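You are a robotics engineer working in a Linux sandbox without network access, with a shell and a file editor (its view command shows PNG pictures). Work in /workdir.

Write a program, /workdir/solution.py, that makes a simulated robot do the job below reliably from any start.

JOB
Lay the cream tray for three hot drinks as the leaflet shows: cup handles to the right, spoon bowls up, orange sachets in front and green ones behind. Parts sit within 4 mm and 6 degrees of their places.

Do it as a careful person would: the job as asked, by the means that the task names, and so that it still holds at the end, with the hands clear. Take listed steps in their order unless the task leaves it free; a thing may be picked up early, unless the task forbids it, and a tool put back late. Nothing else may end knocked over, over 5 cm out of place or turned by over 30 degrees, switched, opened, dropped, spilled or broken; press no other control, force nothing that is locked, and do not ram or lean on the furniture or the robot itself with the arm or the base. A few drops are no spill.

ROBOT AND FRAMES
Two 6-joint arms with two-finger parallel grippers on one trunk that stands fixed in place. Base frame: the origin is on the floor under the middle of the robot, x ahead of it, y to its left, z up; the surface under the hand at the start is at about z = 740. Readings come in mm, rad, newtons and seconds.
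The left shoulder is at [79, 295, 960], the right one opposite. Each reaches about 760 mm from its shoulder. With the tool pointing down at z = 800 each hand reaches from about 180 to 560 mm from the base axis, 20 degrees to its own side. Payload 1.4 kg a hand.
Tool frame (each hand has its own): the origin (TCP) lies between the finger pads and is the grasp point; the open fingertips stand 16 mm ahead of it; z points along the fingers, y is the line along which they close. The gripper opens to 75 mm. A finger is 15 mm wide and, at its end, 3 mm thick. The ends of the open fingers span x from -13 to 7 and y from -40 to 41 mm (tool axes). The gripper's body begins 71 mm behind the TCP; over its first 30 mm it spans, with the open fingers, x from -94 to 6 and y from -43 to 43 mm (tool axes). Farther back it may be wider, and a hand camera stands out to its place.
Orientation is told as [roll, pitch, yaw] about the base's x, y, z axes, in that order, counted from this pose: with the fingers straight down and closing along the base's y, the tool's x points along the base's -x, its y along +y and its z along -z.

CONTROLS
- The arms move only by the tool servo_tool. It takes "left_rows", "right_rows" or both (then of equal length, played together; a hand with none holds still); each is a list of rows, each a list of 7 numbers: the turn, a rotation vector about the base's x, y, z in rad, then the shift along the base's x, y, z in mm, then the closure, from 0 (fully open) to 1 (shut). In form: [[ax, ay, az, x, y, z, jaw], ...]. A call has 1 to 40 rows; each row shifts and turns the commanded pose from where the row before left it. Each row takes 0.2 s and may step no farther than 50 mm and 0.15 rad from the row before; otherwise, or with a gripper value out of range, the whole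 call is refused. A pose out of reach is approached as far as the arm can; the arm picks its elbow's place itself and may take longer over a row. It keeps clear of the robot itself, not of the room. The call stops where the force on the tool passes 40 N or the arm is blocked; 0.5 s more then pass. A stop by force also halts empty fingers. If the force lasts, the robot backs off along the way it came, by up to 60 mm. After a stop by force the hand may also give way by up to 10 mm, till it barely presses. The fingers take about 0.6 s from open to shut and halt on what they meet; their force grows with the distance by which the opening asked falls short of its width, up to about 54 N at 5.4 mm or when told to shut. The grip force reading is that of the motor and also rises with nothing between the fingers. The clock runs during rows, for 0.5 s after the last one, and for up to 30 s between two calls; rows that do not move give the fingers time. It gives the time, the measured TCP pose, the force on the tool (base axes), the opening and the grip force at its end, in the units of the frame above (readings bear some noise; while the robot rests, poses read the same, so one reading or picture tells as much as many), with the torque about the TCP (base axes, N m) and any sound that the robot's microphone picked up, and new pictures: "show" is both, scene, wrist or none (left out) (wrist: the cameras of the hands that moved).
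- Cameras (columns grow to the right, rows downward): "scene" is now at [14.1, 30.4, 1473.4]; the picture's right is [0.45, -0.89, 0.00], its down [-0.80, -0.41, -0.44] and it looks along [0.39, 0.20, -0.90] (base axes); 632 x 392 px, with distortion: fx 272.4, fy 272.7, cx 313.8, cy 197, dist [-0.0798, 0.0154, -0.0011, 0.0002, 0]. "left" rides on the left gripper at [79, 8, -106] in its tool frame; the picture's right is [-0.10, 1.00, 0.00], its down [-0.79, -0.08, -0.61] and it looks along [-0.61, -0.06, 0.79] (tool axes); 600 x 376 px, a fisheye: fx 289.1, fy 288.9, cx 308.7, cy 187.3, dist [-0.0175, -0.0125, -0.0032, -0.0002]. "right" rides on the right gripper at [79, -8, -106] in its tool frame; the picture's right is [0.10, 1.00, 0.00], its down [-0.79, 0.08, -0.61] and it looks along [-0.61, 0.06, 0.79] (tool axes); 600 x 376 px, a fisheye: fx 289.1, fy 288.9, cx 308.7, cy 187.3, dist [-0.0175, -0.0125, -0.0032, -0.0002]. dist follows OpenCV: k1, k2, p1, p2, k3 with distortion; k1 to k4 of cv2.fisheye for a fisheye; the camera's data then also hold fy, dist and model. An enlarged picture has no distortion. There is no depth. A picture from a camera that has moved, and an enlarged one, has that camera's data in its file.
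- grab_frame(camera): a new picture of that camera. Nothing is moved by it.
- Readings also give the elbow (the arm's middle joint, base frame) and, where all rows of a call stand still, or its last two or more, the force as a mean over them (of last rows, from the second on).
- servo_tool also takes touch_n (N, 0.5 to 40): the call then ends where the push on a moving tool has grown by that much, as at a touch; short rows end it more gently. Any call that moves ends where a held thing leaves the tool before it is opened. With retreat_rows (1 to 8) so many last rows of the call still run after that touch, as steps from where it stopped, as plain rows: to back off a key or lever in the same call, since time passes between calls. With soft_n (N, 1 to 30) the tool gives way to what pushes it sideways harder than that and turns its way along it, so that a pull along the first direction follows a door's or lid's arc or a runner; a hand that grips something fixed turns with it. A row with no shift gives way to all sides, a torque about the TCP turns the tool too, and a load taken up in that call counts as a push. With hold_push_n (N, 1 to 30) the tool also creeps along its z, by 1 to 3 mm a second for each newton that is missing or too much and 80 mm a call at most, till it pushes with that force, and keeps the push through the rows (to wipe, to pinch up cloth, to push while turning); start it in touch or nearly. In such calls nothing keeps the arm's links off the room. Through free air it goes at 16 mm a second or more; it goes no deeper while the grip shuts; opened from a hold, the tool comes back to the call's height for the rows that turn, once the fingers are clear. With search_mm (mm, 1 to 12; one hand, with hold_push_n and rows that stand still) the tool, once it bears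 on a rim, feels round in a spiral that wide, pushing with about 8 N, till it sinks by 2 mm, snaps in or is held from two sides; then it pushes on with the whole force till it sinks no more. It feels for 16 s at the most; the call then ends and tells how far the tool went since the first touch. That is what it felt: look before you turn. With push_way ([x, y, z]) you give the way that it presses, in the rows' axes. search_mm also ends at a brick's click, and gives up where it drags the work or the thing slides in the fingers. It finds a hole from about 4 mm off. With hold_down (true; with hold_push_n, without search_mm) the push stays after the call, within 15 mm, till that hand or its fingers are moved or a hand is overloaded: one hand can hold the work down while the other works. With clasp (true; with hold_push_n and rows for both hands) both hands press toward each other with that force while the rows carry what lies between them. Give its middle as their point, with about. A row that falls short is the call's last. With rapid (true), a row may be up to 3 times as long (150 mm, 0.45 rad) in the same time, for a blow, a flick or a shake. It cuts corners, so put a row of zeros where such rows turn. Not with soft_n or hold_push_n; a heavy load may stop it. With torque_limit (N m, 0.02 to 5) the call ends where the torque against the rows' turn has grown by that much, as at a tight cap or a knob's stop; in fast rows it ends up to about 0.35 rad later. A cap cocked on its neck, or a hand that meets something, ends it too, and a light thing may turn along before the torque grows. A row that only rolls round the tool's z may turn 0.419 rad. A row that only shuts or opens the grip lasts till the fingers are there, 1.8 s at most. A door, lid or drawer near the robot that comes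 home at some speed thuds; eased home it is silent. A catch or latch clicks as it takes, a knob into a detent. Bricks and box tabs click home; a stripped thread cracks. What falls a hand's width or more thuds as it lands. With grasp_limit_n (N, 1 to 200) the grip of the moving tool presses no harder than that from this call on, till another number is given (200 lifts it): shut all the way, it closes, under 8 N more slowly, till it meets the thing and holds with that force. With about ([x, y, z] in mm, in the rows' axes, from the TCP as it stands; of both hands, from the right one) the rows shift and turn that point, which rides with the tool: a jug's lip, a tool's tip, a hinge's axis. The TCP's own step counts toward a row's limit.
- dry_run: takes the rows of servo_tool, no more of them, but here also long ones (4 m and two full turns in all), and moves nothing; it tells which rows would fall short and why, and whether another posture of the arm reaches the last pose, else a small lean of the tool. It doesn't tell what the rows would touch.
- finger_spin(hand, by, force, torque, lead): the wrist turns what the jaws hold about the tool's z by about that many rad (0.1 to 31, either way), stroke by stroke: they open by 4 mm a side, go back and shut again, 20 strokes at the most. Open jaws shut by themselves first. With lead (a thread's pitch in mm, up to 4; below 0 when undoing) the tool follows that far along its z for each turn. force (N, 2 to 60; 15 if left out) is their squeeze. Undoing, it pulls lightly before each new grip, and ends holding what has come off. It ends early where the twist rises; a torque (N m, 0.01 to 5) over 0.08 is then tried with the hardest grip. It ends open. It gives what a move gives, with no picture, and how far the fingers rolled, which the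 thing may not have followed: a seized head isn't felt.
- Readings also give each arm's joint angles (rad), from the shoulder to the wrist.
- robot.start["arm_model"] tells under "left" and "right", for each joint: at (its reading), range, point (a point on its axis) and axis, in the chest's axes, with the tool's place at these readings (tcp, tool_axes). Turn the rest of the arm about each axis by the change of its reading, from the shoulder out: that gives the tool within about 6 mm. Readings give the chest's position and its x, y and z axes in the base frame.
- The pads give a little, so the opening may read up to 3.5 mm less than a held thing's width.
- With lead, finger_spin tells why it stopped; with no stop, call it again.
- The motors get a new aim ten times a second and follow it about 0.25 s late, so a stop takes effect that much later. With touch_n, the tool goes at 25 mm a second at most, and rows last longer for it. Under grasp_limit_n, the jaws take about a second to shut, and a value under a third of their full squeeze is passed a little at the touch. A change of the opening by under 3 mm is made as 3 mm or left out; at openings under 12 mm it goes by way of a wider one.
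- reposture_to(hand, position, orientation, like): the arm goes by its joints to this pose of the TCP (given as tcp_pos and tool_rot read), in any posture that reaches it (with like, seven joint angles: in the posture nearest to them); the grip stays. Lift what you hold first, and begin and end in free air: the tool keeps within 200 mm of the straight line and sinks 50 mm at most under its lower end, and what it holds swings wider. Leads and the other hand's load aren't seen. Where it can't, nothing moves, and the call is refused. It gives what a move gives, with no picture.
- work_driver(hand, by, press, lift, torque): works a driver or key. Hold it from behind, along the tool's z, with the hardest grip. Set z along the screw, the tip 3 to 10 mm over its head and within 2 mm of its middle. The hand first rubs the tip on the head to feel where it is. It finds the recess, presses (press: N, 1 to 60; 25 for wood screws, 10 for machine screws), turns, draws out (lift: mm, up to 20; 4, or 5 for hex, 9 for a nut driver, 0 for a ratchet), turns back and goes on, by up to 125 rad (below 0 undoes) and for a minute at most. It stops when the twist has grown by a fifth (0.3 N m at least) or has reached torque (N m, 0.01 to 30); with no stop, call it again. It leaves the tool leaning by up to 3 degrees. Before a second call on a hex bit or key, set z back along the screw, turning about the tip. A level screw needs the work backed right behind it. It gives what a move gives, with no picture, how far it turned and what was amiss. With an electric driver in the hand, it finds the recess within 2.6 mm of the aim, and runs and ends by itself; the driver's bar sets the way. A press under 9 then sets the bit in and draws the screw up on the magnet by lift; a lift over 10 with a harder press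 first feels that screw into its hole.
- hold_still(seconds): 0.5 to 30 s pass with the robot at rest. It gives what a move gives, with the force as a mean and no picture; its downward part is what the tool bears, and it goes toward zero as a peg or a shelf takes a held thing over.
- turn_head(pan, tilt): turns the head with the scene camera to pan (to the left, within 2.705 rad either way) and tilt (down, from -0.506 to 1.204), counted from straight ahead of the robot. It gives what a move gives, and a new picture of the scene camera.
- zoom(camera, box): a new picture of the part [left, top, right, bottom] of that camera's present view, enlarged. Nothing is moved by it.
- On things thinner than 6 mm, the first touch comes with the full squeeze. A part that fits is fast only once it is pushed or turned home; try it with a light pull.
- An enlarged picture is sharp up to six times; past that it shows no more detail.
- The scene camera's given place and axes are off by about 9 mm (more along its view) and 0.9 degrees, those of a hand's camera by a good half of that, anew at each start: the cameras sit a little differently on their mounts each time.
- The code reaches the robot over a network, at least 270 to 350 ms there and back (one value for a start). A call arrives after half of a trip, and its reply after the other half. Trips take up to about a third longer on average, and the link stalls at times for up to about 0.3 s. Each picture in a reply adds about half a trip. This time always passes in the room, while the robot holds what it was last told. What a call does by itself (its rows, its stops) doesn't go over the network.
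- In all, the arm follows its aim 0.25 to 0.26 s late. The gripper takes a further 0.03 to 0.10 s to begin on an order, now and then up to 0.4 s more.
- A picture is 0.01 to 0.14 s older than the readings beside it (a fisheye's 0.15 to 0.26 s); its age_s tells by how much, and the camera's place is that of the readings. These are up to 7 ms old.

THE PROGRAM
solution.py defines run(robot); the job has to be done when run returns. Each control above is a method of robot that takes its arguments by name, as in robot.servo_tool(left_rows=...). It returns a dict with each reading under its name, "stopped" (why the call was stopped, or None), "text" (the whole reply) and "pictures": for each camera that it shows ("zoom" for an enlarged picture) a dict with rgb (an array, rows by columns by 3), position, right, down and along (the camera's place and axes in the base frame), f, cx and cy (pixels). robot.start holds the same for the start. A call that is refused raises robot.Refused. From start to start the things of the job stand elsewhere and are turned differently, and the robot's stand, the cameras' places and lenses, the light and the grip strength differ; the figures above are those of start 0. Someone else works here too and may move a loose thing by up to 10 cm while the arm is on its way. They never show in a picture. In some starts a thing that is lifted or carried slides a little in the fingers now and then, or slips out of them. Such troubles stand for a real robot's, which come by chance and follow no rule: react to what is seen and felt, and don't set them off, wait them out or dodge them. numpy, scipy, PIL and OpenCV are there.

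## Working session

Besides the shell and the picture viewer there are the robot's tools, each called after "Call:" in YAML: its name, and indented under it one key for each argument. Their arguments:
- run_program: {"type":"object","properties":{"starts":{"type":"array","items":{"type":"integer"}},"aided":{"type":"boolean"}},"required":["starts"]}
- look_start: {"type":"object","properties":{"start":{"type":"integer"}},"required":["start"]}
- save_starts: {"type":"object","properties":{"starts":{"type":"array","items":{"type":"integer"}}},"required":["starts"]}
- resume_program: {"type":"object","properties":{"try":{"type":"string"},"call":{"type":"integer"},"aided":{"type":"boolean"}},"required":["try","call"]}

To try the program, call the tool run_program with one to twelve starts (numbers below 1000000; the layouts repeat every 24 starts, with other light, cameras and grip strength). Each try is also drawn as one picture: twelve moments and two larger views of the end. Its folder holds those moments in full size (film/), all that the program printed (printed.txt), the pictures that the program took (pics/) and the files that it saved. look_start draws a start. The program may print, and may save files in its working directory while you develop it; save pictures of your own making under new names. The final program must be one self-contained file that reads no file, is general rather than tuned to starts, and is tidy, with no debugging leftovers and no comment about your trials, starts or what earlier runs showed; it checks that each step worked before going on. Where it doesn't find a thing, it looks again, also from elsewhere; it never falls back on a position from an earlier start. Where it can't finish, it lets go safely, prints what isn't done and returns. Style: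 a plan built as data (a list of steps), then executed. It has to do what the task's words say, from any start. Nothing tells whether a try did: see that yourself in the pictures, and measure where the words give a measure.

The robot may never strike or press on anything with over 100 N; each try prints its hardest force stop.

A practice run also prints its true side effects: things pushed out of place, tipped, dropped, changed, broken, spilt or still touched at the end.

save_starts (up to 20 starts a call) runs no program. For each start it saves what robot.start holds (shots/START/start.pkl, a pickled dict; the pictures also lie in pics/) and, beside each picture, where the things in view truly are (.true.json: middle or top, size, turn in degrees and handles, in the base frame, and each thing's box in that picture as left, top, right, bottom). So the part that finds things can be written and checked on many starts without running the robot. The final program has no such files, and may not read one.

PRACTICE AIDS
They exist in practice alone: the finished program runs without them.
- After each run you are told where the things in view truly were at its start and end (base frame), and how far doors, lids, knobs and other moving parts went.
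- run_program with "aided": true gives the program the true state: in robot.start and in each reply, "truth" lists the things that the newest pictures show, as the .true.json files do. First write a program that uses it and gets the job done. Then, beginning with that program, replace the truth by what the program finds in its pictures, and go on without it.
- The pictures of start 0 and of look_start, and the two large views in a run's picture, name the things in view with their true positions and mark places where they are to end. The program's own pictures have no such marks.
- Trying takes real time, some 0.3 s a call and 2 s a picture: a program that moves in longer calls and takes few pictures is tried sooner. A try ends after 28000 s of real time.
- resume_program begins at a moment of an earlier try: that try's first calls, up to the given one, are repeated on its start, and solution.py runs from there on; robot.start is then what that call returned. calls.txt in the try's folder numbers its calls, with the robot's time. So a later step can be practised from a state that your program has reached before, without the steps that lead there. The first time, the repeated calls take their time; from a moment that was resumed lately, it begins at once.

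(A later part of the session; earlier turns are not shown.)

```bash
cd /workdir; cat src/h_run.py src/g_skills.py
```

```text
# ------------------------------------------------------------------ the job

@dataclass(eq=False)
class Step:
    """Bring a thing of this name to a pose in the frame of its support."""
    name: str
    support: str
    pose: np.ndarray
    rim: float
    lift: float = 35.0
    period: float = 0.0


def make_plan():
    def on_tray(xy):
        return shift(*xy, TRAY.FLOOR)
    slots, drinks = slot_places(*TRAY.RACK), ("blue", "green", "red")
    rows = ("orange", "orange", "purple", "purple", "green", "green")
    return [*(Step(rows[i] + " sachet", "tray", on_tray(slots[i]), 33.4, 92, 360) for i in (5, 3, 1, 4, 2, 0)),
            Step("holder", "tray", on_tray(TRAY.HOLDER_RING), 6.2, period=120),
            *(Step("spoon", "holder", tube @ shift(z=HOLDER.FLOOR), HOLDER.TUBE_TOP - HOLDER.FLOOR, HOLDER.wall, 360) for tube in HOLDER.TUBES),
            *(Step(colour + " jar", "tray", on_tray(ring), 6.1) for colour, ring in TRAY.JAR_RINGS.items()),
            *(Step(colour + " lid", colour + " jar", shift(z=JAR.HEIGHT - LID.SEAT), LID.SEAT) for colour in TRAY.JAR_RINGS),
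            *(Step(colour + " saucer", "tray", on_tray(TRAY.SAUCER_RINGS[colour]), 2.1) for colour in drinks),
            *(Step(colour + " cup", colour + " saucer", upright(0, 0, SAUCER.WELL, -90), 2.7, 40, 360) for colour in drinks[::-1])]


INVENTORY = [("box", FULL_BOX, WHITE), ("stand", STAND, ANY),
             *((f"{colour} {kind}", shape, COLOURS[colour]) for kind, shape in (("cup", CUP), ("saucer", SAUCER))
               for colour in ("red", "green", "blue")),
             ("holder", HOLDER, BLACK),
             *((f"{colour} {kind}", shape, COLOURS[colour]) for kind, shape in (("jar", JAR), ("lid", LID))
               for colour in ("yellow", "white"))]


FINE, ALLOWED = (3.0, 4.5), (3.8, 5.7)        # mm and degrees: what is aimed at, and what will do in the end
MOST_MOVES = 9


class Job:
    """Works through a plan, always at the first step that the table does not show to be done."""

    def __init__(self, robot, plan):
        self.plan, self.arms = plan, [Arm(robot, "left"), Arm(robot, "right")]
        self.world = World(robot, self.arms)
        self.hands, self.moves, self.placings = Hands(self.world), Counter(), Counter()
        self.measured = []      # the things that have been measured since the last move
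        self.troubles = (Trouble, robot.Refused, ValueError)

    def named(self, name):
        return [thing for thing in self.world.things if thing.name == name and not thing.lost]

    def survey(self):
        """Find everything with the head's camera, calibrate the hands, and look with them for what is still missing."""
        world = self.world
        for arm in self.arms:
            arm.swing([PARKED[arm.name]])
        world.find_tray()
        world.search(world.expect("leaflet", LEAFLET, ANY), [world.zoom(apply(world.tray.pose, [250, 0, 110]), 400)],
                     world.tray.pose[:2, 3] + [[120, -100], [300, 100]])
        views = world.overview()
        for entry in INVENTORY:
            world.search(world.expect(*entry), views)
            self.unpack()
        for arm in self.arms:
            self.hands.calibrate(arm)

    def unpack(self):
        """Add the sachets and the spoons once the box and the stand are found."""
        for box in self.named("box"):
            if box.shape is FULL_BOX:
                self.world.find_sachets(box)
        for stand in self.named("stand"):
            if not any(thing.shape is SPOON for thing in self.world.things):
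                self.world.find_spoons(stand)

    def review(self):
        """Check that everything is where it is believed to be, and look for whatever is not."""
        world, views = self.world, self.world.overview()
        things = sorted((thing for thing in world.things if thing.shape is not LEAFLET), key=lambda thing: thing.level)
        for thing in things:
            if thing.lost or thing in [arm.held for arm in self.arms]:
                continue
            agreement = world.agreement(views, thing)
            if agreement < BORNE_OUT:
                agreement = world.agreement([world.close_up(thing)], thing)
            if agreement < BORNE_OUT:
                note("MOVED", thing.name, agreement)
                before = thing.local, thing.covariance, thing.support
                thing.lose()
                if not self.find(thing, views, max(BORNE_OUT, agreement + 0.2)) and agreement > 0.35:
                    thing.local, thing.covariance, thing.support = before
        for thing in things:
            if thing.lost and not thing.support and not self.find(thing, views) and not thing.shape.flat:
                self.hands.look_about(thing)
        self.unpack()

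    def find(self, thing, views, least=BORNE_OUT):
        world, spot = self.world, thing.last[:2, 3]
        places = [place for place in self.nests(thing) if norm(place.poses()[0][:2, 3] - spot) < 80]
        near = np.clip(spot + [[-140], [140]], *WORK_AREA)
        found = world.search_at(thing, places, least + 0.08) or not thing.shape.flat and any(
            world.search(thing, views, area, least) for area in (near, WORK_AREA))
        note("FOUND", thing.name, found, thing.pose[:3, 3], tilt_of(thing.pose), thing.last[:3, 3])
        return found

    def place(self, step):
        """The step's place, turned as the tray is; None if its support is not known."""
        for support in self.named(step.support):
            twist, period = yaw_of(self.world.tray.pose) - yaw_of(support.pose), support.shape.period
            rest = wrap(twist, period) if period else 0.0
            local = turn(Z, twist - rest) @ step.pose @ turn(Z, rest / 2)
            return Place(support, local, step.rim, step.lift, step.period, rest)
        return None

    def nests(self, thing):
        """The free places in which a thing of this shape can stand."""
        tray, kind = self.world.tray, thing.name.split()[-1]
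        places = [self.place(step) for step in self.plan if step.name.endswith(kind)]
        if thing.shape is SACHET:
            places += [Place(box, shift(x, y, BOX.FLOOR), 33.8, SACHET.lift, 360)
                       for box in self.named("box") for x, y in slot_places(0, 0)]
        elif thing.shape is SPOON:
            places = [replace(place, period=30) for place in places if place]
            places += [Place(stand, shift(x, 0, STAND.FLOOR), 41.5, SPOON.lift, 30)
                       for stand in self.named("stand") for x in STAND.HOLES]
        elif thing.shape is CUP:
            places = [replace(place, period=45) for place in places if place]
        elif thing.shape.tips:
            places += [Place(tray, shift(*ring, TRAY.FLOOR), 2.1) for ring in TRAY.SAUCER_RINGS.values()]
        others = [other for other in self.world.things if other.shape.tips and other is not thing]
        return [place for place in places if place and all(
            other is place.support or norm(other.pose[:3, 3] - place.poses()[0][:3, 3]) > 15 for other in others)]

    def occupant(self, step):
        place = self.place(step)
        return next((thing for thing in self.named(step.name) if place and place.holds(thing)), None)

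    def is_done(self, step, tolerance=None):
        thing = self.occupant(step)
        if thing is None:
            return False
        worth_refining = self.placings[step] < 2 and all(rider.shape.slim for rider in self.world.load(thing)[1:])
        return np.all(np.less(self.place(step).error(thing), tolerance or (FINE if worth_refining else ALLOWED)))

    def next_step(self):
        """The first step that is not done; one that is only not exact is passed over when it has had its moves."""
        for step in self.plan:
            thing = self.occupant(step)
            if self.is_done(step) or thing and self.moves[step] >= MOST_MOVES:
                continue
            if thing and thing not in self.measured:
                self.measure(thing)
            if not self.is_done(step):
                return step
        return None

    def measure(self, thing):
        """Measure a thing that has been placed, along with a loose thing that carries it."""
        thing = thing.support if thing.support and thing.support.shape.tips else thing
        self.world.measure(thing)
        self.measured += self.world.load(thing)

    def next_move(self, step):
        place, taken = self.place(step), [self.occupant(other) for other in self.plan]
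        things = [self.occupant(step)] if self.occupant(step) else [t for t in self.named(step.name) if t not in taken]
        if not place or not things:
            raise Trouble(f"the {step.name if place else step.support} cannot be found")
        moves = []
        for thing in things:
            stations = [nest for nest in self.nests(thing) if not nest.holds(thing)]
            if thing.shape is SPOON:
                stations = [replace(place, period=30)]
            moves.append(self.hands.planner.route(thing, place, stations))
        move = min(moves)
        if not np.isfinite(move.cost):
            if not move.thing.support:
                move.thing.lose()
                self.hands.look_about(move.thing)
            raise Trouble(f"there is no way to bring the {step.name} to its place")
        note("route", move.thing.name, round(move.cost, 1), move.arm.name, move.goal is place, move.passed)
        move.final = move.goal is place
        return move

    def carry_out(self, step):
        """Make one move toward a step. A thing that is too crowded to be gripped is turned by what stands in it."""
        riders = [other for other in self.plan if other.support == step.name and self.occupant(other)]
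        hands, move = self.hands, self.next_move(riders[-1] if len(riders) > 1 else step)
        thing, self.measured = move.thing, []
        origin = next((nest for nest in self.nests(thing) if nest.holds(thing)), None) or Place(
            self.world.tray, inverse(self.world.tray.pose) @ thing.pose, 0.0, thing.lift, 15)
        try:
            hands.pick(move.arm, thing, move.grasp)
            arm = hands.hand_over(move.arm, move.goal) if move.passed else move.arm
            hands.put(arm, move.goal)
            self.placings[step] += move.final
            for arm in self.arms:
                hands.park(arm)
            self.measure(thing)
            if move.final and not self.is_done(step):
                hands.planner.shun(move)
        except self.troubles as trouble:
            note("TROUBLE", trouble)
            hands.planner.shun(move)
            self.recover(thing, move.goal, origin)

    def attempt(self, action, *arguments):
        """Whether the action runs without trouble."""
        try:
            action(*arguments)
        except self.troubles as trouble:
            note("TROUBLE again", trouble)
            return False
        return True

    def get_clear(self, shape):
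        """Draw both hands back and park the empty ones. Returns the arm that still holds something, if one does."""
        for _ in range(3):
            for arm in sorted(self.arms, key=lambda arm: bool(arm.held)):
                self.attempt(self.hands.withdraw, arm, shape)
            if all([self.attempt(self.hands.park, arm) for arm in self.arms]):
                break
        return next((arm for arm in self.arms if arm.held), None)

    def recover(self, thing, goal, origin):
        """Get the hands clear. If one still holds the thing, look about, and put it at its goal or else anywhere safe."""
        arm = self.get_clear(thing.shape)
        if arm:
            self.attempt(self.review)
        for place, anyhow in ((goal, False), (origin, False), *((nest, True) for nest in [origin, *self.nests(thing)])):
            if arm and not place.support.lost:
                self.attempt(self.hands.put, arm, place, anyhow)
                arm = self.get_clear(thing.shape)
        if arm:
            self.attempt(self.hands.let_down, arm)
            self.get_clear(thing.shape)
        if thing.support:
            self.measure(thing)

    def work(self):
        self.survey()
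        while True:
            self.review()
            step = self.next_step()
            if step is None:
                for thing in filter(None, map(self.occupant, self.plan)):
                    if thing not in self.measured:
                        self.measure(thing)
                step = self.next_step()
            if step is None or self.moves[step] >= MOST_MOVES:
                return
            self.moves[step] += 1
            note("=====", step.name, self.moves[step])
            if not self.attempt(self.carry_out, step):
                self.moves[step] += MOST_MOVES // 3


def run(robot):
    job = Job(robot, make_plan())
    note("job", job)
    try:
        job.work()
    except job.troubles as trouble:
        note("TROUBLE final", trouble)
        print("Stopped:", trouble)
    for step in job.plan:
        if not (job.world.tray and job.is_done(step, (4.0, 6.0))):
            print("Not done:", step.name, "on the", step.support)
    note("end", job)


# ------------------------------------------------------------------ taking and leaving things

VIEWPOINTS = (((0, 0), 0, 0), ((0, 0), 10, -60), ((0, -40), 0, 60), ((0, 60), 25, 30), ((20, -60), 25, -20), ((0, 0), 35, 60))
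LOOKOUTS = list(product((300, 520), (-380, -130, 160, 420, 680)))


class Hands:
    """The skills. Each checks its own outcome and raises Trouble if that is not as planned."""

    def __init__(self, world):
        self.world, self.planner = world, Planner(world)

    def travel(self, arm, q, margin=ROOMY):
        arm.swing(self.planner.way(arm, q, margin))

    def park(self, arm):
        """Take an empty hand out of the head camera's way."""
        if not arm.parked and not arm.held:
            self.travel(arm, PARKED[arm.name])

    def view_from_above(self, arm, point, lean, roll, margin=ROOMY):
        """Take the hand to where its camera sees the point, and return the picture; None if there is no such place."""
        heading = np.arctan2(point[1] - 300 * arm.side, point[0] - 60) / DEG
        tool = turn(Z, heading) @ turn(Y, -lean) @ turn(Z, roll) @ DOWN
        camera = tool @ arm.mount
        sight = camera[:3, :3] @ [0, -np.sin(15 * DEG), np.cos(15 * DEG)]
        tools = np.array([pose(point - distance * sight - camera[:3, 3] + up * Z) @ tool
                          for distance in (300, 340, 380) for up in (0, 40)])
        tools = tools[np.isfinite(strain(arm.angles(tools))) & (self.planner.gauge(arm, ROOMY + 25)(tools) >= ROOMY)]
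        if len(tools):
            self.travel(arm, arm.angles(tools[0]), margin)
            return self.world.hand_view(arm)
        return None

    def calibrate(self, arm):
        """Look at the tray from several postures, to learn where the hand truly is."""
        looks = 0
        for (x, y), lean, roll in VIEWPOINTS:
            point = apply(self.world.tray.pose, (x, y + 45 * (arm.side - 1), 0))
            view = self.view_from_above(arm, point, lean, roll, ROOMY + 25 * (looks < 2))
            if view and self.world.look_at_fingers(view) and not self.world.look(arm, view=view):
                self.world.balance(view)
                looks += 1
        self.park(arm)
        if looks < 2:
            raise Trouble(f"the {arm.name} hand does not see the tray")

    def look_about(self, thing):
        """Look for a lost thing with the hands' cameras, nearest to where it was first."""
        for roll, spot in product((0, -60, 60), sorted(LOOKOUTS, key=lambda spot: norm(spot - thing.last[:2, 3]))):
            arm = self.world.arms[int(spot[1] < 0)]
            if thing.lost and not arm.held:
                self.park(self.world.other(arm))
                view = self.view_from_above(arm, np.array([*spot, MAT]), 5, roll, ROOMY + 25)
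                if view:
                    self.world.search(thing, [view], np.add(spot, [[-150, -190], [150, 190]]))
        for arm in self.world.arms:
            self.park(arm)

    def watch(self, arm, things=(), near=None, both=False, strict=True):
        """Look with the hand's camera, or with the head's too; what stands near a point helps to place the hand."""
        world = self.world
        near = things[0].middle if near is None else near
        others = [t for t in world.things if t not in (*things, arm.held, world.tray) and t.shape is not LEAFLET]
        helpers = sorted((t for t in others if norm(t.middle - near) < 170), key=lambda t: norm(t.middle - near))[:5]
        missed = world.look(arm, things, helpers, [world.zoom(near, 165)] if both else [])
        if missed and strict:
            raise Trouble(f"the {missed[0].name} is not where it should be")

    def approach(self, arm, thing, grasp, style, both=False):
        """Bring the open fingers round the thing, looking on the way."""
        shape = thing.shape

        def target(distance):
            return backed_off(shape, lifted(thing.pose @ grasp, thing.pose[:3, 3], 0, style), distance, style)
        things = [thing, *([thing.support] if thing.support not in (None, self.world.tray) else [])]
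        arm.open_to(shape.gap)
        self.travel(arm, arm.angles(target(shape.depth + HOVER)))
        self.watch(arm, things, both=True)
        arm.step(target(shape.depth + 14))
        self.watch(arm, things, both=both)
        note("  approach", arm.miss(target(shape.depth + 14)))
        arm.creep(target, shape.depth + 14, shape.depth + 3, 6)
        arm.settle(target(shape.depth + 3), within=1.5)
        arm.creep(target, shape.depth + 3, 0, 7)
        self.watch(arm, things)
        arm.settle(target(0), within=0.9)
        note("  at", arm.miss(target(0)), arm.force)

    def take(self, arm, thing, grasp):
        """Shut the fingers; they turn and centre the thing between them."""
        arm.squeeze(thing.shape.squeeze)
        note("  width", arm.width)
        if not max(thing.shape.width - 4.5, 0.4) < arm.width < thing.shape.width + 4:
            raise Trouble(f"the {arm.name} hand did not get the {thing.name}")
        slip = difference(inverse(arm.tool) @ thing.pose @ grasp, np.eye(4)) * SLIDING
        thing.put(thing.pose, thing.shape.play)
        arm.held, arm.held_width = thing, arm.width
        arm.grip = arm.first_grip = nudged(np.eye(4), slip) @ inverse(grasp)
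        arm.update()

    def pick(self, arm, thing, grasp):
        costs = self.planner.taking(arm, thing, grasp[None])[..., 0]
        i, k = np.unravel_index(costs.argmin(), costs.shape)
        shape, lift = thing.shape, thing.lift
        style, twist = shape.styles[i], turn(Z, shape.twists[k])
        self.approach(arm, thing, twist @ grasp, style)
        thing.pose = lifted(thing.pose @ twist, thing.pose[:3, 3], 0, style)
        self.take(arm, thing, grasp)
        foot = thing.pose[:3, 3]
        start, clear = leaned(arm.tool, foot, -style.lean()), min(lift, 55 if shape.slim else 40)
        for low, high, stride in ((0, clear, 10), (clear, lift, 26))[:1 + (clear < lift)]:
            arm.creep(lambda height: lifted(start, foot, height, style), low, high, stride, arm.grip[:3, 3])
        self.watch(arm, near=thing.middle)

    def hand_over(self, giver, place):
        """Pass the held thing to the other hand, which is returned."""
        thing, taker = giver.held, self.world.other(giver)
        onward = self.planner.leaving(taker, thing, place, thing.shape.grasps).min((0, 1))
        cost, chosen, meeting = self.planner.meeting(giver, inverse(giver.grip), taker, thing, onward)
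        note("  meeting", cost)
        if not np.isfinite(cost):
            raise Trouble(f"the hands cannot pass the {thing.name}")
        grasp = thing.shape.grasps[chosen]
        self.travel(giver, giver.angles(meeting @ inverse(giver.grip)))
        self.watch(giver, near=thing.middle, both=True)
        thing.put(thing.pose, (2, 2, 2, 1, 1, 1))
        giver.held = None
        try:
            self.approach(taker, thing, grasp, thing.shape.styles[0], both=True)
            self.take(taker, thing, grasp)
        finally:
            giver.held = thing
        self.release(giver)
        self.watch(taker, near=thing.middle, both=True)
        with suppress(NoWay):       # if the taker is in the way, the giver waits where it is
            self.park(giver)
        return taker

    def put(self, arm, place, anyhow=False):
        """Set the held thing down at the place; `anyhow`, also if it cannot be seen or does not go in."""
        thing, shape, foot = arm.held, arm.held.shape, arm.grip[:3, 3]
        costs = self.planner.leaving(arm, thing, place, inverse(arm.grip)[None])[..., 0]
        note("  put cost", costs.min(), costs.min(1))
        if not np.isfinite(costs.min()):
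            raise Trouble(f"the {thing.name} cannot be put down with this grip")
        i, chosen = np.unravel_index(costs.argmin(), costs.shape)
        style, high, low, edge = shape.styles[i], place.rim + 16, place.rim + 7, place.rim + 2.5

        def target(height):
            seat = shift(shape.slant * style.lean()) @ place.poses()[chosen]
            return lifted(seat @ inverse(arm.grip), seat[:3, 3], height, style)

        def miss(height):
            return arm.miss(target(height), arm.grip[:3, 3])

        def watch(height, things=(), both=True):
            self.watch(arm, things, thing.middle, both, not anyhow)
            note("  lower", height, miss(height), arm.force, place)

        def line_up():
            arm.step(target(high + 4))
            arm.step(target(high))
            arm.creep(target, high, low, 5, foot)
            watch(low)
            if norm(miss(low)[3:]) > 2.0:
                arm.step(target(low))
            arm.creep(target, low, edge, 3, foot)
            arm.settle(target(edge), foot)
            note("  at rim", miss(edge))

        def descend():
            marks = np.linspace(edge, 3, int(place.rim / 6) + 2)
            for upper, lower in zip(marks, marks[1:]):
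                arm.creep(target, upper, lower, 6, foot, (0.4, 0.4, 0.3))
                if miss(lower)[2] < (-4 if arm.force[2] > 5 else -12):
                    return
            if shape.slim and norm(miss(3)[3:5]) > 1.0:
                arm.step(target(3))
            if shape.flat:
                arm.settle(target(3), foot)
            if not shape.slim:      # pressing on a slim thing would swing its foot aside
                arm.creep(target, 3, -2, 6, foot, (0.4, 0.4, 0))
        self.travel(arm, arm.angles(target(place.lift)))
        watch(place.lift, [place.support] * (place.support is not self.world.tray))
        for last in (False, False, True):
            line_up()
            descend()
            watch(0, both=False)
            down = -miss(0)[2] < max(2.2, place.rim / 3)
            true = shape.slim or norm(miss(0)[:2]) < 2.2 and (shape.flat or place.error(thing)[1] < 3.2)
            if down and (true or last) or anyhow and last:
                break
            arm.creep(target, -miss(0)[2], high, 12, foot)
        else:
            raise Trouble(f"the {thing.name} does not go down into its place")
        if abs(place.lead) > 1.5:
            axis = place.support.pose
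            arm.settle(axis @ turn(Z, 1.8 * np.clip(place.lead, -8, 8)) @ inverse(axis) @ target(3), foot)
            note("  lead", place.lead)
        if shape.slim and style.lean():
            self.nudge_upright(arm)
        self.release(arm, style)
        place.receive(thing)
        self.watch(arm, [thing], both=True)
        place.seat(thing)
        note("placed", place, thing)

    def nudge_upright(self, arm):
        """Loosen the grip on a slim thing that leans in its hole, and bring its top over its foot with the fingers aslant."""
        T = arm.held.pose
        tool = upright(*T[:3, 3], yaw_of(T)) @ inverse(arm.grip)
        tool = leaned(tool, tool[:3, 3], 4.0)
        arm.open_to(arm.width + 3.5)
        arm.step(tool)
        arm.settle(tool)
        note("  nudged", arm.miss(tool), arm.width)

    def let_down(self, arm):
        """The last resort: lower the held thing until it bears on something, and let it go."""
        thing = arm.held
        height = apply(thing.pose, thing.shape.skin)[:, 2].min() - TABLE
        with suppress(Trouble):
            arm.follow([shift(z=-height) @ arm.command], 5, touch_n=12)
        if arm.held:
            self.release(arm)

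    def release(self, arm, style=None):
        """Open the fingers and back them off: straight, if the arm reaches."""
        shape, start = arm.held.shape, raised(arm.tool, arm.held.shape.rise)
        arm.held = None
        arm.open_to(shape.gap, shape.rise)
        straight = [distance for distance in shape.depth + np.arange(4, HOVER + 1, 4)
                    if strain(arm.angles(backed_off(shape, start, distance, shape.styles[0]))) < 5]
        style = shape.styles[0] if straight or not style else style
        arm.creep(lambda distance: backed_off(shape, start, distance, style), 0,
                  max(straight, default=shape.depth + HOVER), 9)
        note("  released", max(straight, default=0) - shape.depth)

    def withdraw(self, arm, shape):
        """Get the hand, with what it holds, out of a tight spot."""
        arm.play_rows([])
        if arm.parked:
            return
        if not arm.held and arm.width < shape.gap - 2:
            arm.open_to(shape.gap)
        start, distances, options = arm.tool, np.arange(0, 111, 5.0), []

        def target(distance, style):
            if arm.held:
                return lifted(start, apply(start, arm.grip[:3, 3]), distance, style)
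            return backed_off(shape, start, distance, style)
        for i, style in enumerate(shape.styles[:2]):
            tools = np.array([target(distance, style) for distance in distances])
            gaps = self.planner.gauge(arm)(tools)
            usable = np.isfinite(strain(arm.angles(tools))) & (gaps > min(gaps[0], 0) - 6 - 20 * bool(arm.held))
            merits = np.minimum(gaps, 15) - np.abs(distances - 50) / 20 - i
            options += [(merits[k], distances[k], i) for k in range(len(distances)) if usable[1:k + 1].all()]
        _, distance, i = max(options)
        arm.creep(lambda d: target(d, shape.styles[i]), 0, distance, 10, gain=(0.3, 0.3, 0))
```

```bash
cd /workdir; cat src/f_plan.py
```

```text
# ------------------------------------------------------------------ choosing grasps and ways

TRUNK = drum(70, 860, 1600, -20, 0)
HOVER, ROOMY = 24.0, 20.0
MEETING_SPOTS = [(x, y, MAT + z) for x in (340, 400) for y in (-90, -30, 30, 90) for z in (170, 230)]
MEETING_TURNS = Rotation.from_euler("ZYZ", list(product(range(0, 360, 20), range(10, 100, 20), range(0, 360, 20))),
                                    degrees=True).as_matrix()


@dataclass(eq=False)
class Place:
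    """Where a thing is to stand: on what, at which pose in that one's frame, and under how high a rim."""
    support: Thing
    pose: np.ndarray
    rim: float = 0.0
    lift: float = 35.0      # how far above it the thing is clear of all that stands round it
    period: float = 0.0     # the turn after which it is right again; 0 if any turn is
    lead: float = 0.0       # the turn that the support lacks, and is to be given by the thing that goes into it

    def poses(self):
        return self.support.pose @ self.pose @ np.array([turn(Z, yaw) for yaw in np.arange(0, 360, self.period or 15.0)])

    def error(self, thing):
        """By how many mm and degrees the thing is off."""
        T = inverse(self.support.pose @ self.pose) @ thing.pose
        twist = abs(wrap(yaw_of(T), self.period)) if self.period else 0.0
        return norm(apply(T, thing.shape.middle) - thing.shape.middle), float(np.hypot(tilt_of(T), twist))

    def holds(self, thing):
        """Whether the thing stands here, however badly."""
        return self.error(thing)[0] < 14

    def receive(self, thing):
        """A thing that is let go here comes to stand at a known height, unless it hangs on the rim."""
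        frame = self.support.pose @ self.pose
        T = inverse(frame) @ thing.pose
        if thing.shape.flat:
            thing.put(frame @ turn(Z, yaw_of(T)), (1.5, 1.5, 0.3, 3, 3, 3), self.support)
        else:
            thing.put(thing.pose, (1.5, 1.5, 1.5, 2, 2, 2), self.support)

    def seat(self, thing):
        """A thing that is seen to stand flat here is at a known height."""
        frame = self.support.pose @ self.pose
        T = inverse(frame) @ thing.pose
        if not thing.shape.flat and tilt_of(T) < 3 and abs(T[2, 3]) < 2.5:
            thing.put(frame @ upright(*T[:2, 3], 0, yaw_of(T)), (0.5, 0.5, 0.1, 0.1, 0.1, 2), self.support)


@dataclass(eq=False)
class Move:
    """One arm takes a thing with this grasp, and the thing goes to the goal, if need be through the other hand."""
    cost: float
    thing: Thing
    arm: Arm = None
    grasp: np.ndarray = None
    goal: Place = None
    passed: bool = False
    final: bool = False

    def __lt__(self, other):
        return self.cost < other.cost


class Room:
    """The solids and spheres that a moving arm has to keep clear of."""

    def __init__(self, solids, spheres=np.zeros((0, 4)), floor=MAT):
        self.solids, self.spheres, self.floor = solids, spheres, floor

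    def clearance(self, spheres):
        """The least gap for each set of spheres (..., n, 4), up to ROOMY mm."""
        flat = spheres.reshape(-1, 4)
        centres, gaps = flat[:, :3], np.minimum(flat[:, 2] - flat[:, 3] - self.floor, ROOMY)
        lows, highs = (centres - flat[:, 3:]).T.copy(), (centres + flat[:, 3:]).T.copy()
        for solid in self.solids:
            reach, near = np.abs(solid.frame[:3, :3]) @ solid.half + ROOMY, slice(None)
            for axis, middle in enumerate(solid.frame[:3, 3]):
                within = (lows[axis, near] < middle + reach[axis]) & (highs[axis, near] > middle - reach[axis])
                near = near[within] if axis else np.flatnonzero(within)
            gaps[near] = np.minimum(gaps[near], solid.distance(centres[near]) - flat[near, 3])
        if len(self.spheres):
            gaps = np.minimum(gaps, (cdist(centres, self.spheres[:, :3]) - self.spheres[:, 3]).min(1) - flat[:, 3])
        return gaps.reshape(spheres.shape[:-1]).min(-1)


def padded_hand(arm, width):
    """The hand's spheres, grown by what is doubtful about their places: more, the farther from the fingertips."""
    spheres = hand_spheres(width, arm.side)
    spheres[:, 3] += np.clip(-spheres[:, 2] / 25 - 0.5, 0, 4)
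    return spheres


def padded_arm(arm, tools):
    return arm.chain.spheres(arm.chain.joints(tools))[..., 1:, :] + [0, 0, 0, 6]


def strain(q):
    """The cost of postures: it grows toward the joints' limits, at last steeply, and is endless beyond them."""
    slack = np.minimum(q - LIMITS[:, 0], LIMITS[:, 1] - q)
    cost = sum(weight * np.maximum(1 - slack / zone, 0) ** 2
               for weight, zone in ((2.5, [.3, .3, .45, .19, .6, .33]), (14, [.1, .1, .16, .07, .1, .07]))).sum(-1)
    return np.where(slack.min(-1) > 0, cost, np.inf)


def crowding(gap):
    return np.where(gap > -1.5, (np.maximum(9 - gap, 0) / 3.2) ** 2 + 3 * np.maximum(2 - gap, 0) ** 2, np.inf)


def raised(tools, height):
    return shift(z=height) @ tools


def leaned(tools, pivots, degrees):
    return pose(pivots) @ turn(Y, -degrees) @ pose(-pivots) @ tools


def lifted(tools, foot, height, style):
    """The tools that have lifted a thing, in this style, off this point."""
    return raised(leaned(tools, foot, style.lean(height)), height)


def backed_off(shape, tools, distance, style):
    """The tools moved back out of a grasp: upward, as far as that lies in the plane of the fingers."""
    closing = tools[..., :3, 1]
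    way = -tools[..., :3, 2] if shape.slim else unit(Z - closing * closing[..., 2:])
    return pose(way * distance) @ leaned(tools, apply(tools, FINGERTIP * Z), style.lean(distance) - style.lean())


def beside(giver, grasp, taker, shape):
    """The cost of each of the taker's grasps beside the giver's hand."""
    room = Room([], moved_spheres(grasp, padded_hand(giver, shape.gap)), -np.inf)
    hands = moved_spheres(np.array([shape.grasps, shape.grasps @ shift(z=-30)]), padded_hand(taker, shape.gap))
    return crowding(0.7 * room.clearance(hands).min(0) - 4)


@cache
def pairings(giver, taker, shape):
    return np.array([beside(giver, grasp, taker, shape) for grasp in shape.grasps])


class Planner:
    def __init__(self, world):
        self.world, self.shunned = world, defaultdict(float)

    def room(self, but, floor=MAT, arm=None):
        return Room([TRUNK, *self.world.solids(but)], *([arm.spheres()] if arm else []), floor=floor)

    def costs(self, arm, thing, tools, foot, lift, rise, rooms):
        """For each style, the cost of lifting the thing so high and of the open hand's way to or from it.

        `rooms` hold what the hand has to keep clear of with the thing and without it.
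        """
        shape, flat = thing.shape, tools.reshape(-1, 4, 4)
        _, first, index = np.unique(np.round(flat.reshape(-1, 16) + 0.0013, 2), axis=0, return_index=True, return_inverse=True)
        flat, depth = flat[first], shape.depth
        costs = np.full((len(shape.styles), len(flat)), np.inf)
        for i, style in enumerate(shape.styles):
            holding = np.array([lifted(flat, foot, height, style) for height in np.linspace(0, lift, 4)])
            free = np.array([backed_off(shape, raised(holding[0], rise), distance, style)
                             for distance in (0, depth / 2, depth, depth + HOVER)])
            cost = strain(arm.angles(np.vstack([holding, free]))).max(0) + style.cost
            cost += (np.arccos(np.clip(-flat[:, 2, 2], -1, 1)) / (35 * DEG)) ** 2
            usable = np.flatnonzero(cost < costs.min(0))
            if len(usable):
                gaps = [rooms[0].clearance(moved_spheres(holding[:, usable], padded_hand(arm, shape.width))),
                        rooms[1].clearance(moved_spheres(free[:, usable], padded_hand(arm, shape.gap))),
                        rooms[0].clearance(padded_arm(arm, holding[::3, usable]))]
                costs[i, usable] = cost[usable] + crowding(np.vstack(gaps).min(0))
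        return costs[:, index.ravel()].reshape(len(costs), *tools.shape[:-2])

    def taking(self, arm, thing, grasps):
        """Costs by the style, the twist and the grasp."""
        shape, T = thing.shape, thing.pose
        floor = min(MAT, apply(T, shape.skin)[:, 2].min() + 18 * np.sin(tilt_of(T) * DEG))
        twists = np.array(shape.twists[:None if tilt_of(T) < 8 else 1])[:, None]
        tools = T @ np.array([turn(Z, twist) for twist in twists])[:, None] @ grasps
        twisting = np.where(shape.turnable(grasps) | (twists == 0), (twists / 20) ** 2, np.inf)
        rooms = self.room(self.world.load(thing), floor), self.room([thing], floor)
        return self.costs(arm, thing, tools, T[:3, 3], thing.lift, 0.0, rooms) + twisting

    def leaving(self, arm, thing, place, grasps):
        """Costs by the style, the place's turn and the grasp."""
        poses, shape, room = place.poses(), thing.shape, self.room(self.world.load(thing))
        return self.costs(arm, thing, poses[:, None] @ grasps, poses[0, :3, 3], place.lift, shape.rise, (room, room))

    def shun(self, move):
        """Make grasps like the one of a move that went wrong dearer."""
        likeness = np.trace(move.thing.shape.grasps[:, :3, :3] @ move.grasp[:3, :3].T, axis1=1, axis2=2)
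        self.shunned[move.arm, move.thing] += 3 * np.exp(4 * (likeness - 3))

    def route(self, thing, place, stations):
        """The next move: straight to the place if that goes well, else to a station or through the other hand."""
        arms, grasps, awkwardness = self.world.arms, thing.shape.grasps, thing.shape.awkwardness
        first = np.array([self.taking(arm, thing, grasps).min((0, 1)) + awkwardness + self.shunned[arm, thing] for arm in arms])
        last = np.array([self.leaving(arm, thing, place, grasps).min((0, 1)) for arm in arms])
        goals, ends = [place], [last]
        for station in stations if (first + last).min() > 9 else ():
            there = np.full((len(station.poses()), *first.shape), np.inf)
            for i, usable in enumerate(np.isfinite(np.minimum(first, last)) | thing.shape.slim):
                if usable.any():
                    there[:, i, usable] = self.leaving(arms[i], thing, station, grasps[usable]).min(0)
            for k, costs in enumerate(there):
                turned = replace(station, pose=station.pose @ turn(Z, k * station.period), period=360)
                goals.append(turned if station.period else station)
                ends.append(costs + (12 if thing.shape.slim else 5) + (costs + last + awkwardness).min())
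        ends = np.array(ends)
        goal, i, k = np.unravel_index((first + ends).argmin(), ends.shape)
        best = Move((first + ends).min(), thing, arms[i], grasps[k], goals[goal])
        for i, (giver, taker) in enumerate((arms, arms[::-1]) if thing.shape.slim and best.cost > 9 else ()):
            onward = ends[:, 1 - i].min(0)
            bounds = first[i] + (onward + pairings(giver, taker, thing.shape)).min(1) + 4
            for k in np.argsort(bounds)[:8]:
                if bounds[k] < best.cost:
                    cost, j, _ = self.meeting(giver, grasps[k], taker, thing, onward)
                    best = min(best, Move(first[i, k] + cost + 4, thing, giver, grasps[k], goals[ends[:, 1 - i, j].argmin()], True))
        return best

    def meeting(self, giver, grasp, taker, thing, costs):
        """The cost, the number of the taker's grasp and the thing's pose in the air for the best way to pass it on."""
        shape, eye, room = thing.shape, self.world.scene.pose[:3, 3], self.room([thing])
        costs = costs + beside(giver, grasp, taker, shape)
        poses = np.array([pose(spot) @ pose(np.zeros((len(MEETING_TURNS), 3)), MEETING_TURNS) @ pose(-shape.middle)
                          for spot in MEETING_SPOTS]).reshape(-1, 4, 4)

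        def effort(arm, tools):
            tools = np.array([tools, tools @ shift(z=-shape.depth - HOVER)])
            return 0.5 * strain(arm.angles(tools)).max(0) + (1 + tools[0, :, 2, 2]) ** 2
        given = effort(giver, poses @ grasp) + 2 * (1 - np.abs((unit(eye - poses[:, :3, 3]) * poses[:, :3, 0]).sum(1)))
        poses, given = poses[np.isfinite(given)], given[np.isfinite(given)]
        best = np.inf, 0, None
        for k in np.argsort(costs)[:5]:
            total = costs[k] + given + effort(taker, poses @ shape.grasps[k])
            for i in np.argsort(total)[:40]:
                if total[i] < best[0]:
                    tools = poses[i] @ grasp, poses[i] @ shape.grasps[k]
                    links = [padded_arm(arm, T) for arm, T in zip((giver, taker), tools)]
                    hands = [moved_spheres(T, padded_hand(arm, shape.gap)) for arm, T in zip((giver, taker), tools)]
                    if min(room.clearance(np.vstack(links + hands) + [0, 0, 0, 10]), Room([], hands[1]).clearance(links[0]),
                           Room([], np.vstack([links[0], hands[0]])).clearance(links[1])) >= ROOMY:
                        hidden = shaded(apply(poses[i], shape.skin), eye, np.vstack(links + hands)).mean()
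                        best = min(best, (total[i] + 3 * hidden, k, poses[i]), key=lambda b: b[0])
        return best

    def gauge(self, arm, margin=ROOMY):
        """A function that tells for tool poses how clear the arm is with what it holds, up to the margin."""
        load = self.world.load(arm.held)
        room = self.room(load, arm=self.world.other(arm))
        skins = [np.pad(apply(inverse(arm.tool) @ thing.pose, thing.shape.skin), ((0, 0), (0, 1))) for thing in load]
        hand = np.vstack([padded_hand(arm, arm.width), *skins]) + [0, 0, 0, margin - ROOMY]
        return lambda tools: np.minimum(room.clearance(moved_spheres(tools, hand)), room.clearance(padded_arm(arm, tools)))

    def way(self, arm, goal, margin=ROOMY):
        """Angles through which the arm can swing to these, clear of everything; a load is carried low."""
        gauge = self.gauge(arm, margin)

        def clearance(q):
            tools = arm.tool_at(q)
            return gauge(tools), tools[..., :3, 3]

        nodes = np.array([arm.q, goal, *self.waypoints(arm, arm.q), *self.waypoints(arm, goal)])
        nodes = np.vstack([nodes[:2], nodes[2:][np.isfinite(strain(nodes[2:]))]])
        gaps, places = clearance(nodes)
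        tolls = (ROOMY - gaps) / 2 + bool(arm.held) * np.maximum(places[:, 2] - places[:2, 2].max(), 0) / 100
        keep = (gaps >= min(ROOMY, max(gaps[:2].min() + 5, 10))) | (np.arange(len(nodes)) < 2)
        nodes, gaps, tolls = nodes[keep], gaps[keep], tolls[keep]
        lengths = cdist(nodes * [1, 1, 1, .5, .5, .3], nodes * [1, 1, 1, .5, .5, .3]) + 0.25

        def passable(i, j):
            q = nodes[i] + np.linspace(0, 1, int(14 * lengths[i, j]) + 5)[:, None] * (nodes[j] - nodes[i])
            gap, at = clearance(q)
            ends = [gaps[k] - 2 + 0.12 * np.linalg.norm(at - at[end], axis=1) for k, end in ((i, 0), (j, -1))]
            return (gap >= np.minimum(ROOMY - 2, np.minimum(*ends))).all()

        queue, reached = [(0.0, 0.0, [0])], set()
        while queue:
            _, length, path = heappop(queue)
            if path[-1] in reached or len(path) > 1 and not passable(*path[-2:]):
                continue
            if path[-1] == 1:
                return nodes[path[1:]]
            reached.add(path[-1])
            for j in set(range(len(nodes))) - reached:
                further = length + lengths[path[-1], j] + (j != 1) * tolls[j]
                heappush(queue, (further + (j != 1) * lengths[j, 1], further, path + [j]))
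        raise NoWay(f"no free way for the {arm.name} arm")

    @staticmethod
    def waypoints(arm, q):
        """Postures above, behind, before and beside this one."""
        tool = arm.tool_at(q)
        out = unit((tool[:3, 3] - [60, 300 * arm.side, 0]) * [1, 1, 0])
        poses = [pose(up * Z - back * out) @ tool for up, back in
                 ((25, 0), (50, 0), (90, 0), (140, 0), (40, 30), (80, 50), (130, 70), (180, 120), (110, -60), (0, 50))]
        poses += [tool @ shift(z=-back) for back in (40, 90)] + [shift(35) @ tool, shift(60, 0, 60) @ tool]
        high = [np.r_[q[0] + swerve, shoulder, elbow, wrist, yaw, q[5]] for swerve in (-0.4, 0, 0.4)
                for shoulder, elbow, wrist, yaw in ((.25, 1.55, 1.34, 1.57), (.45, 1.25, 1.3, 1.57), (.1, 1.6, .9, q[4]))]
        return [*arm.angles(np.array(poses)), *high]
```

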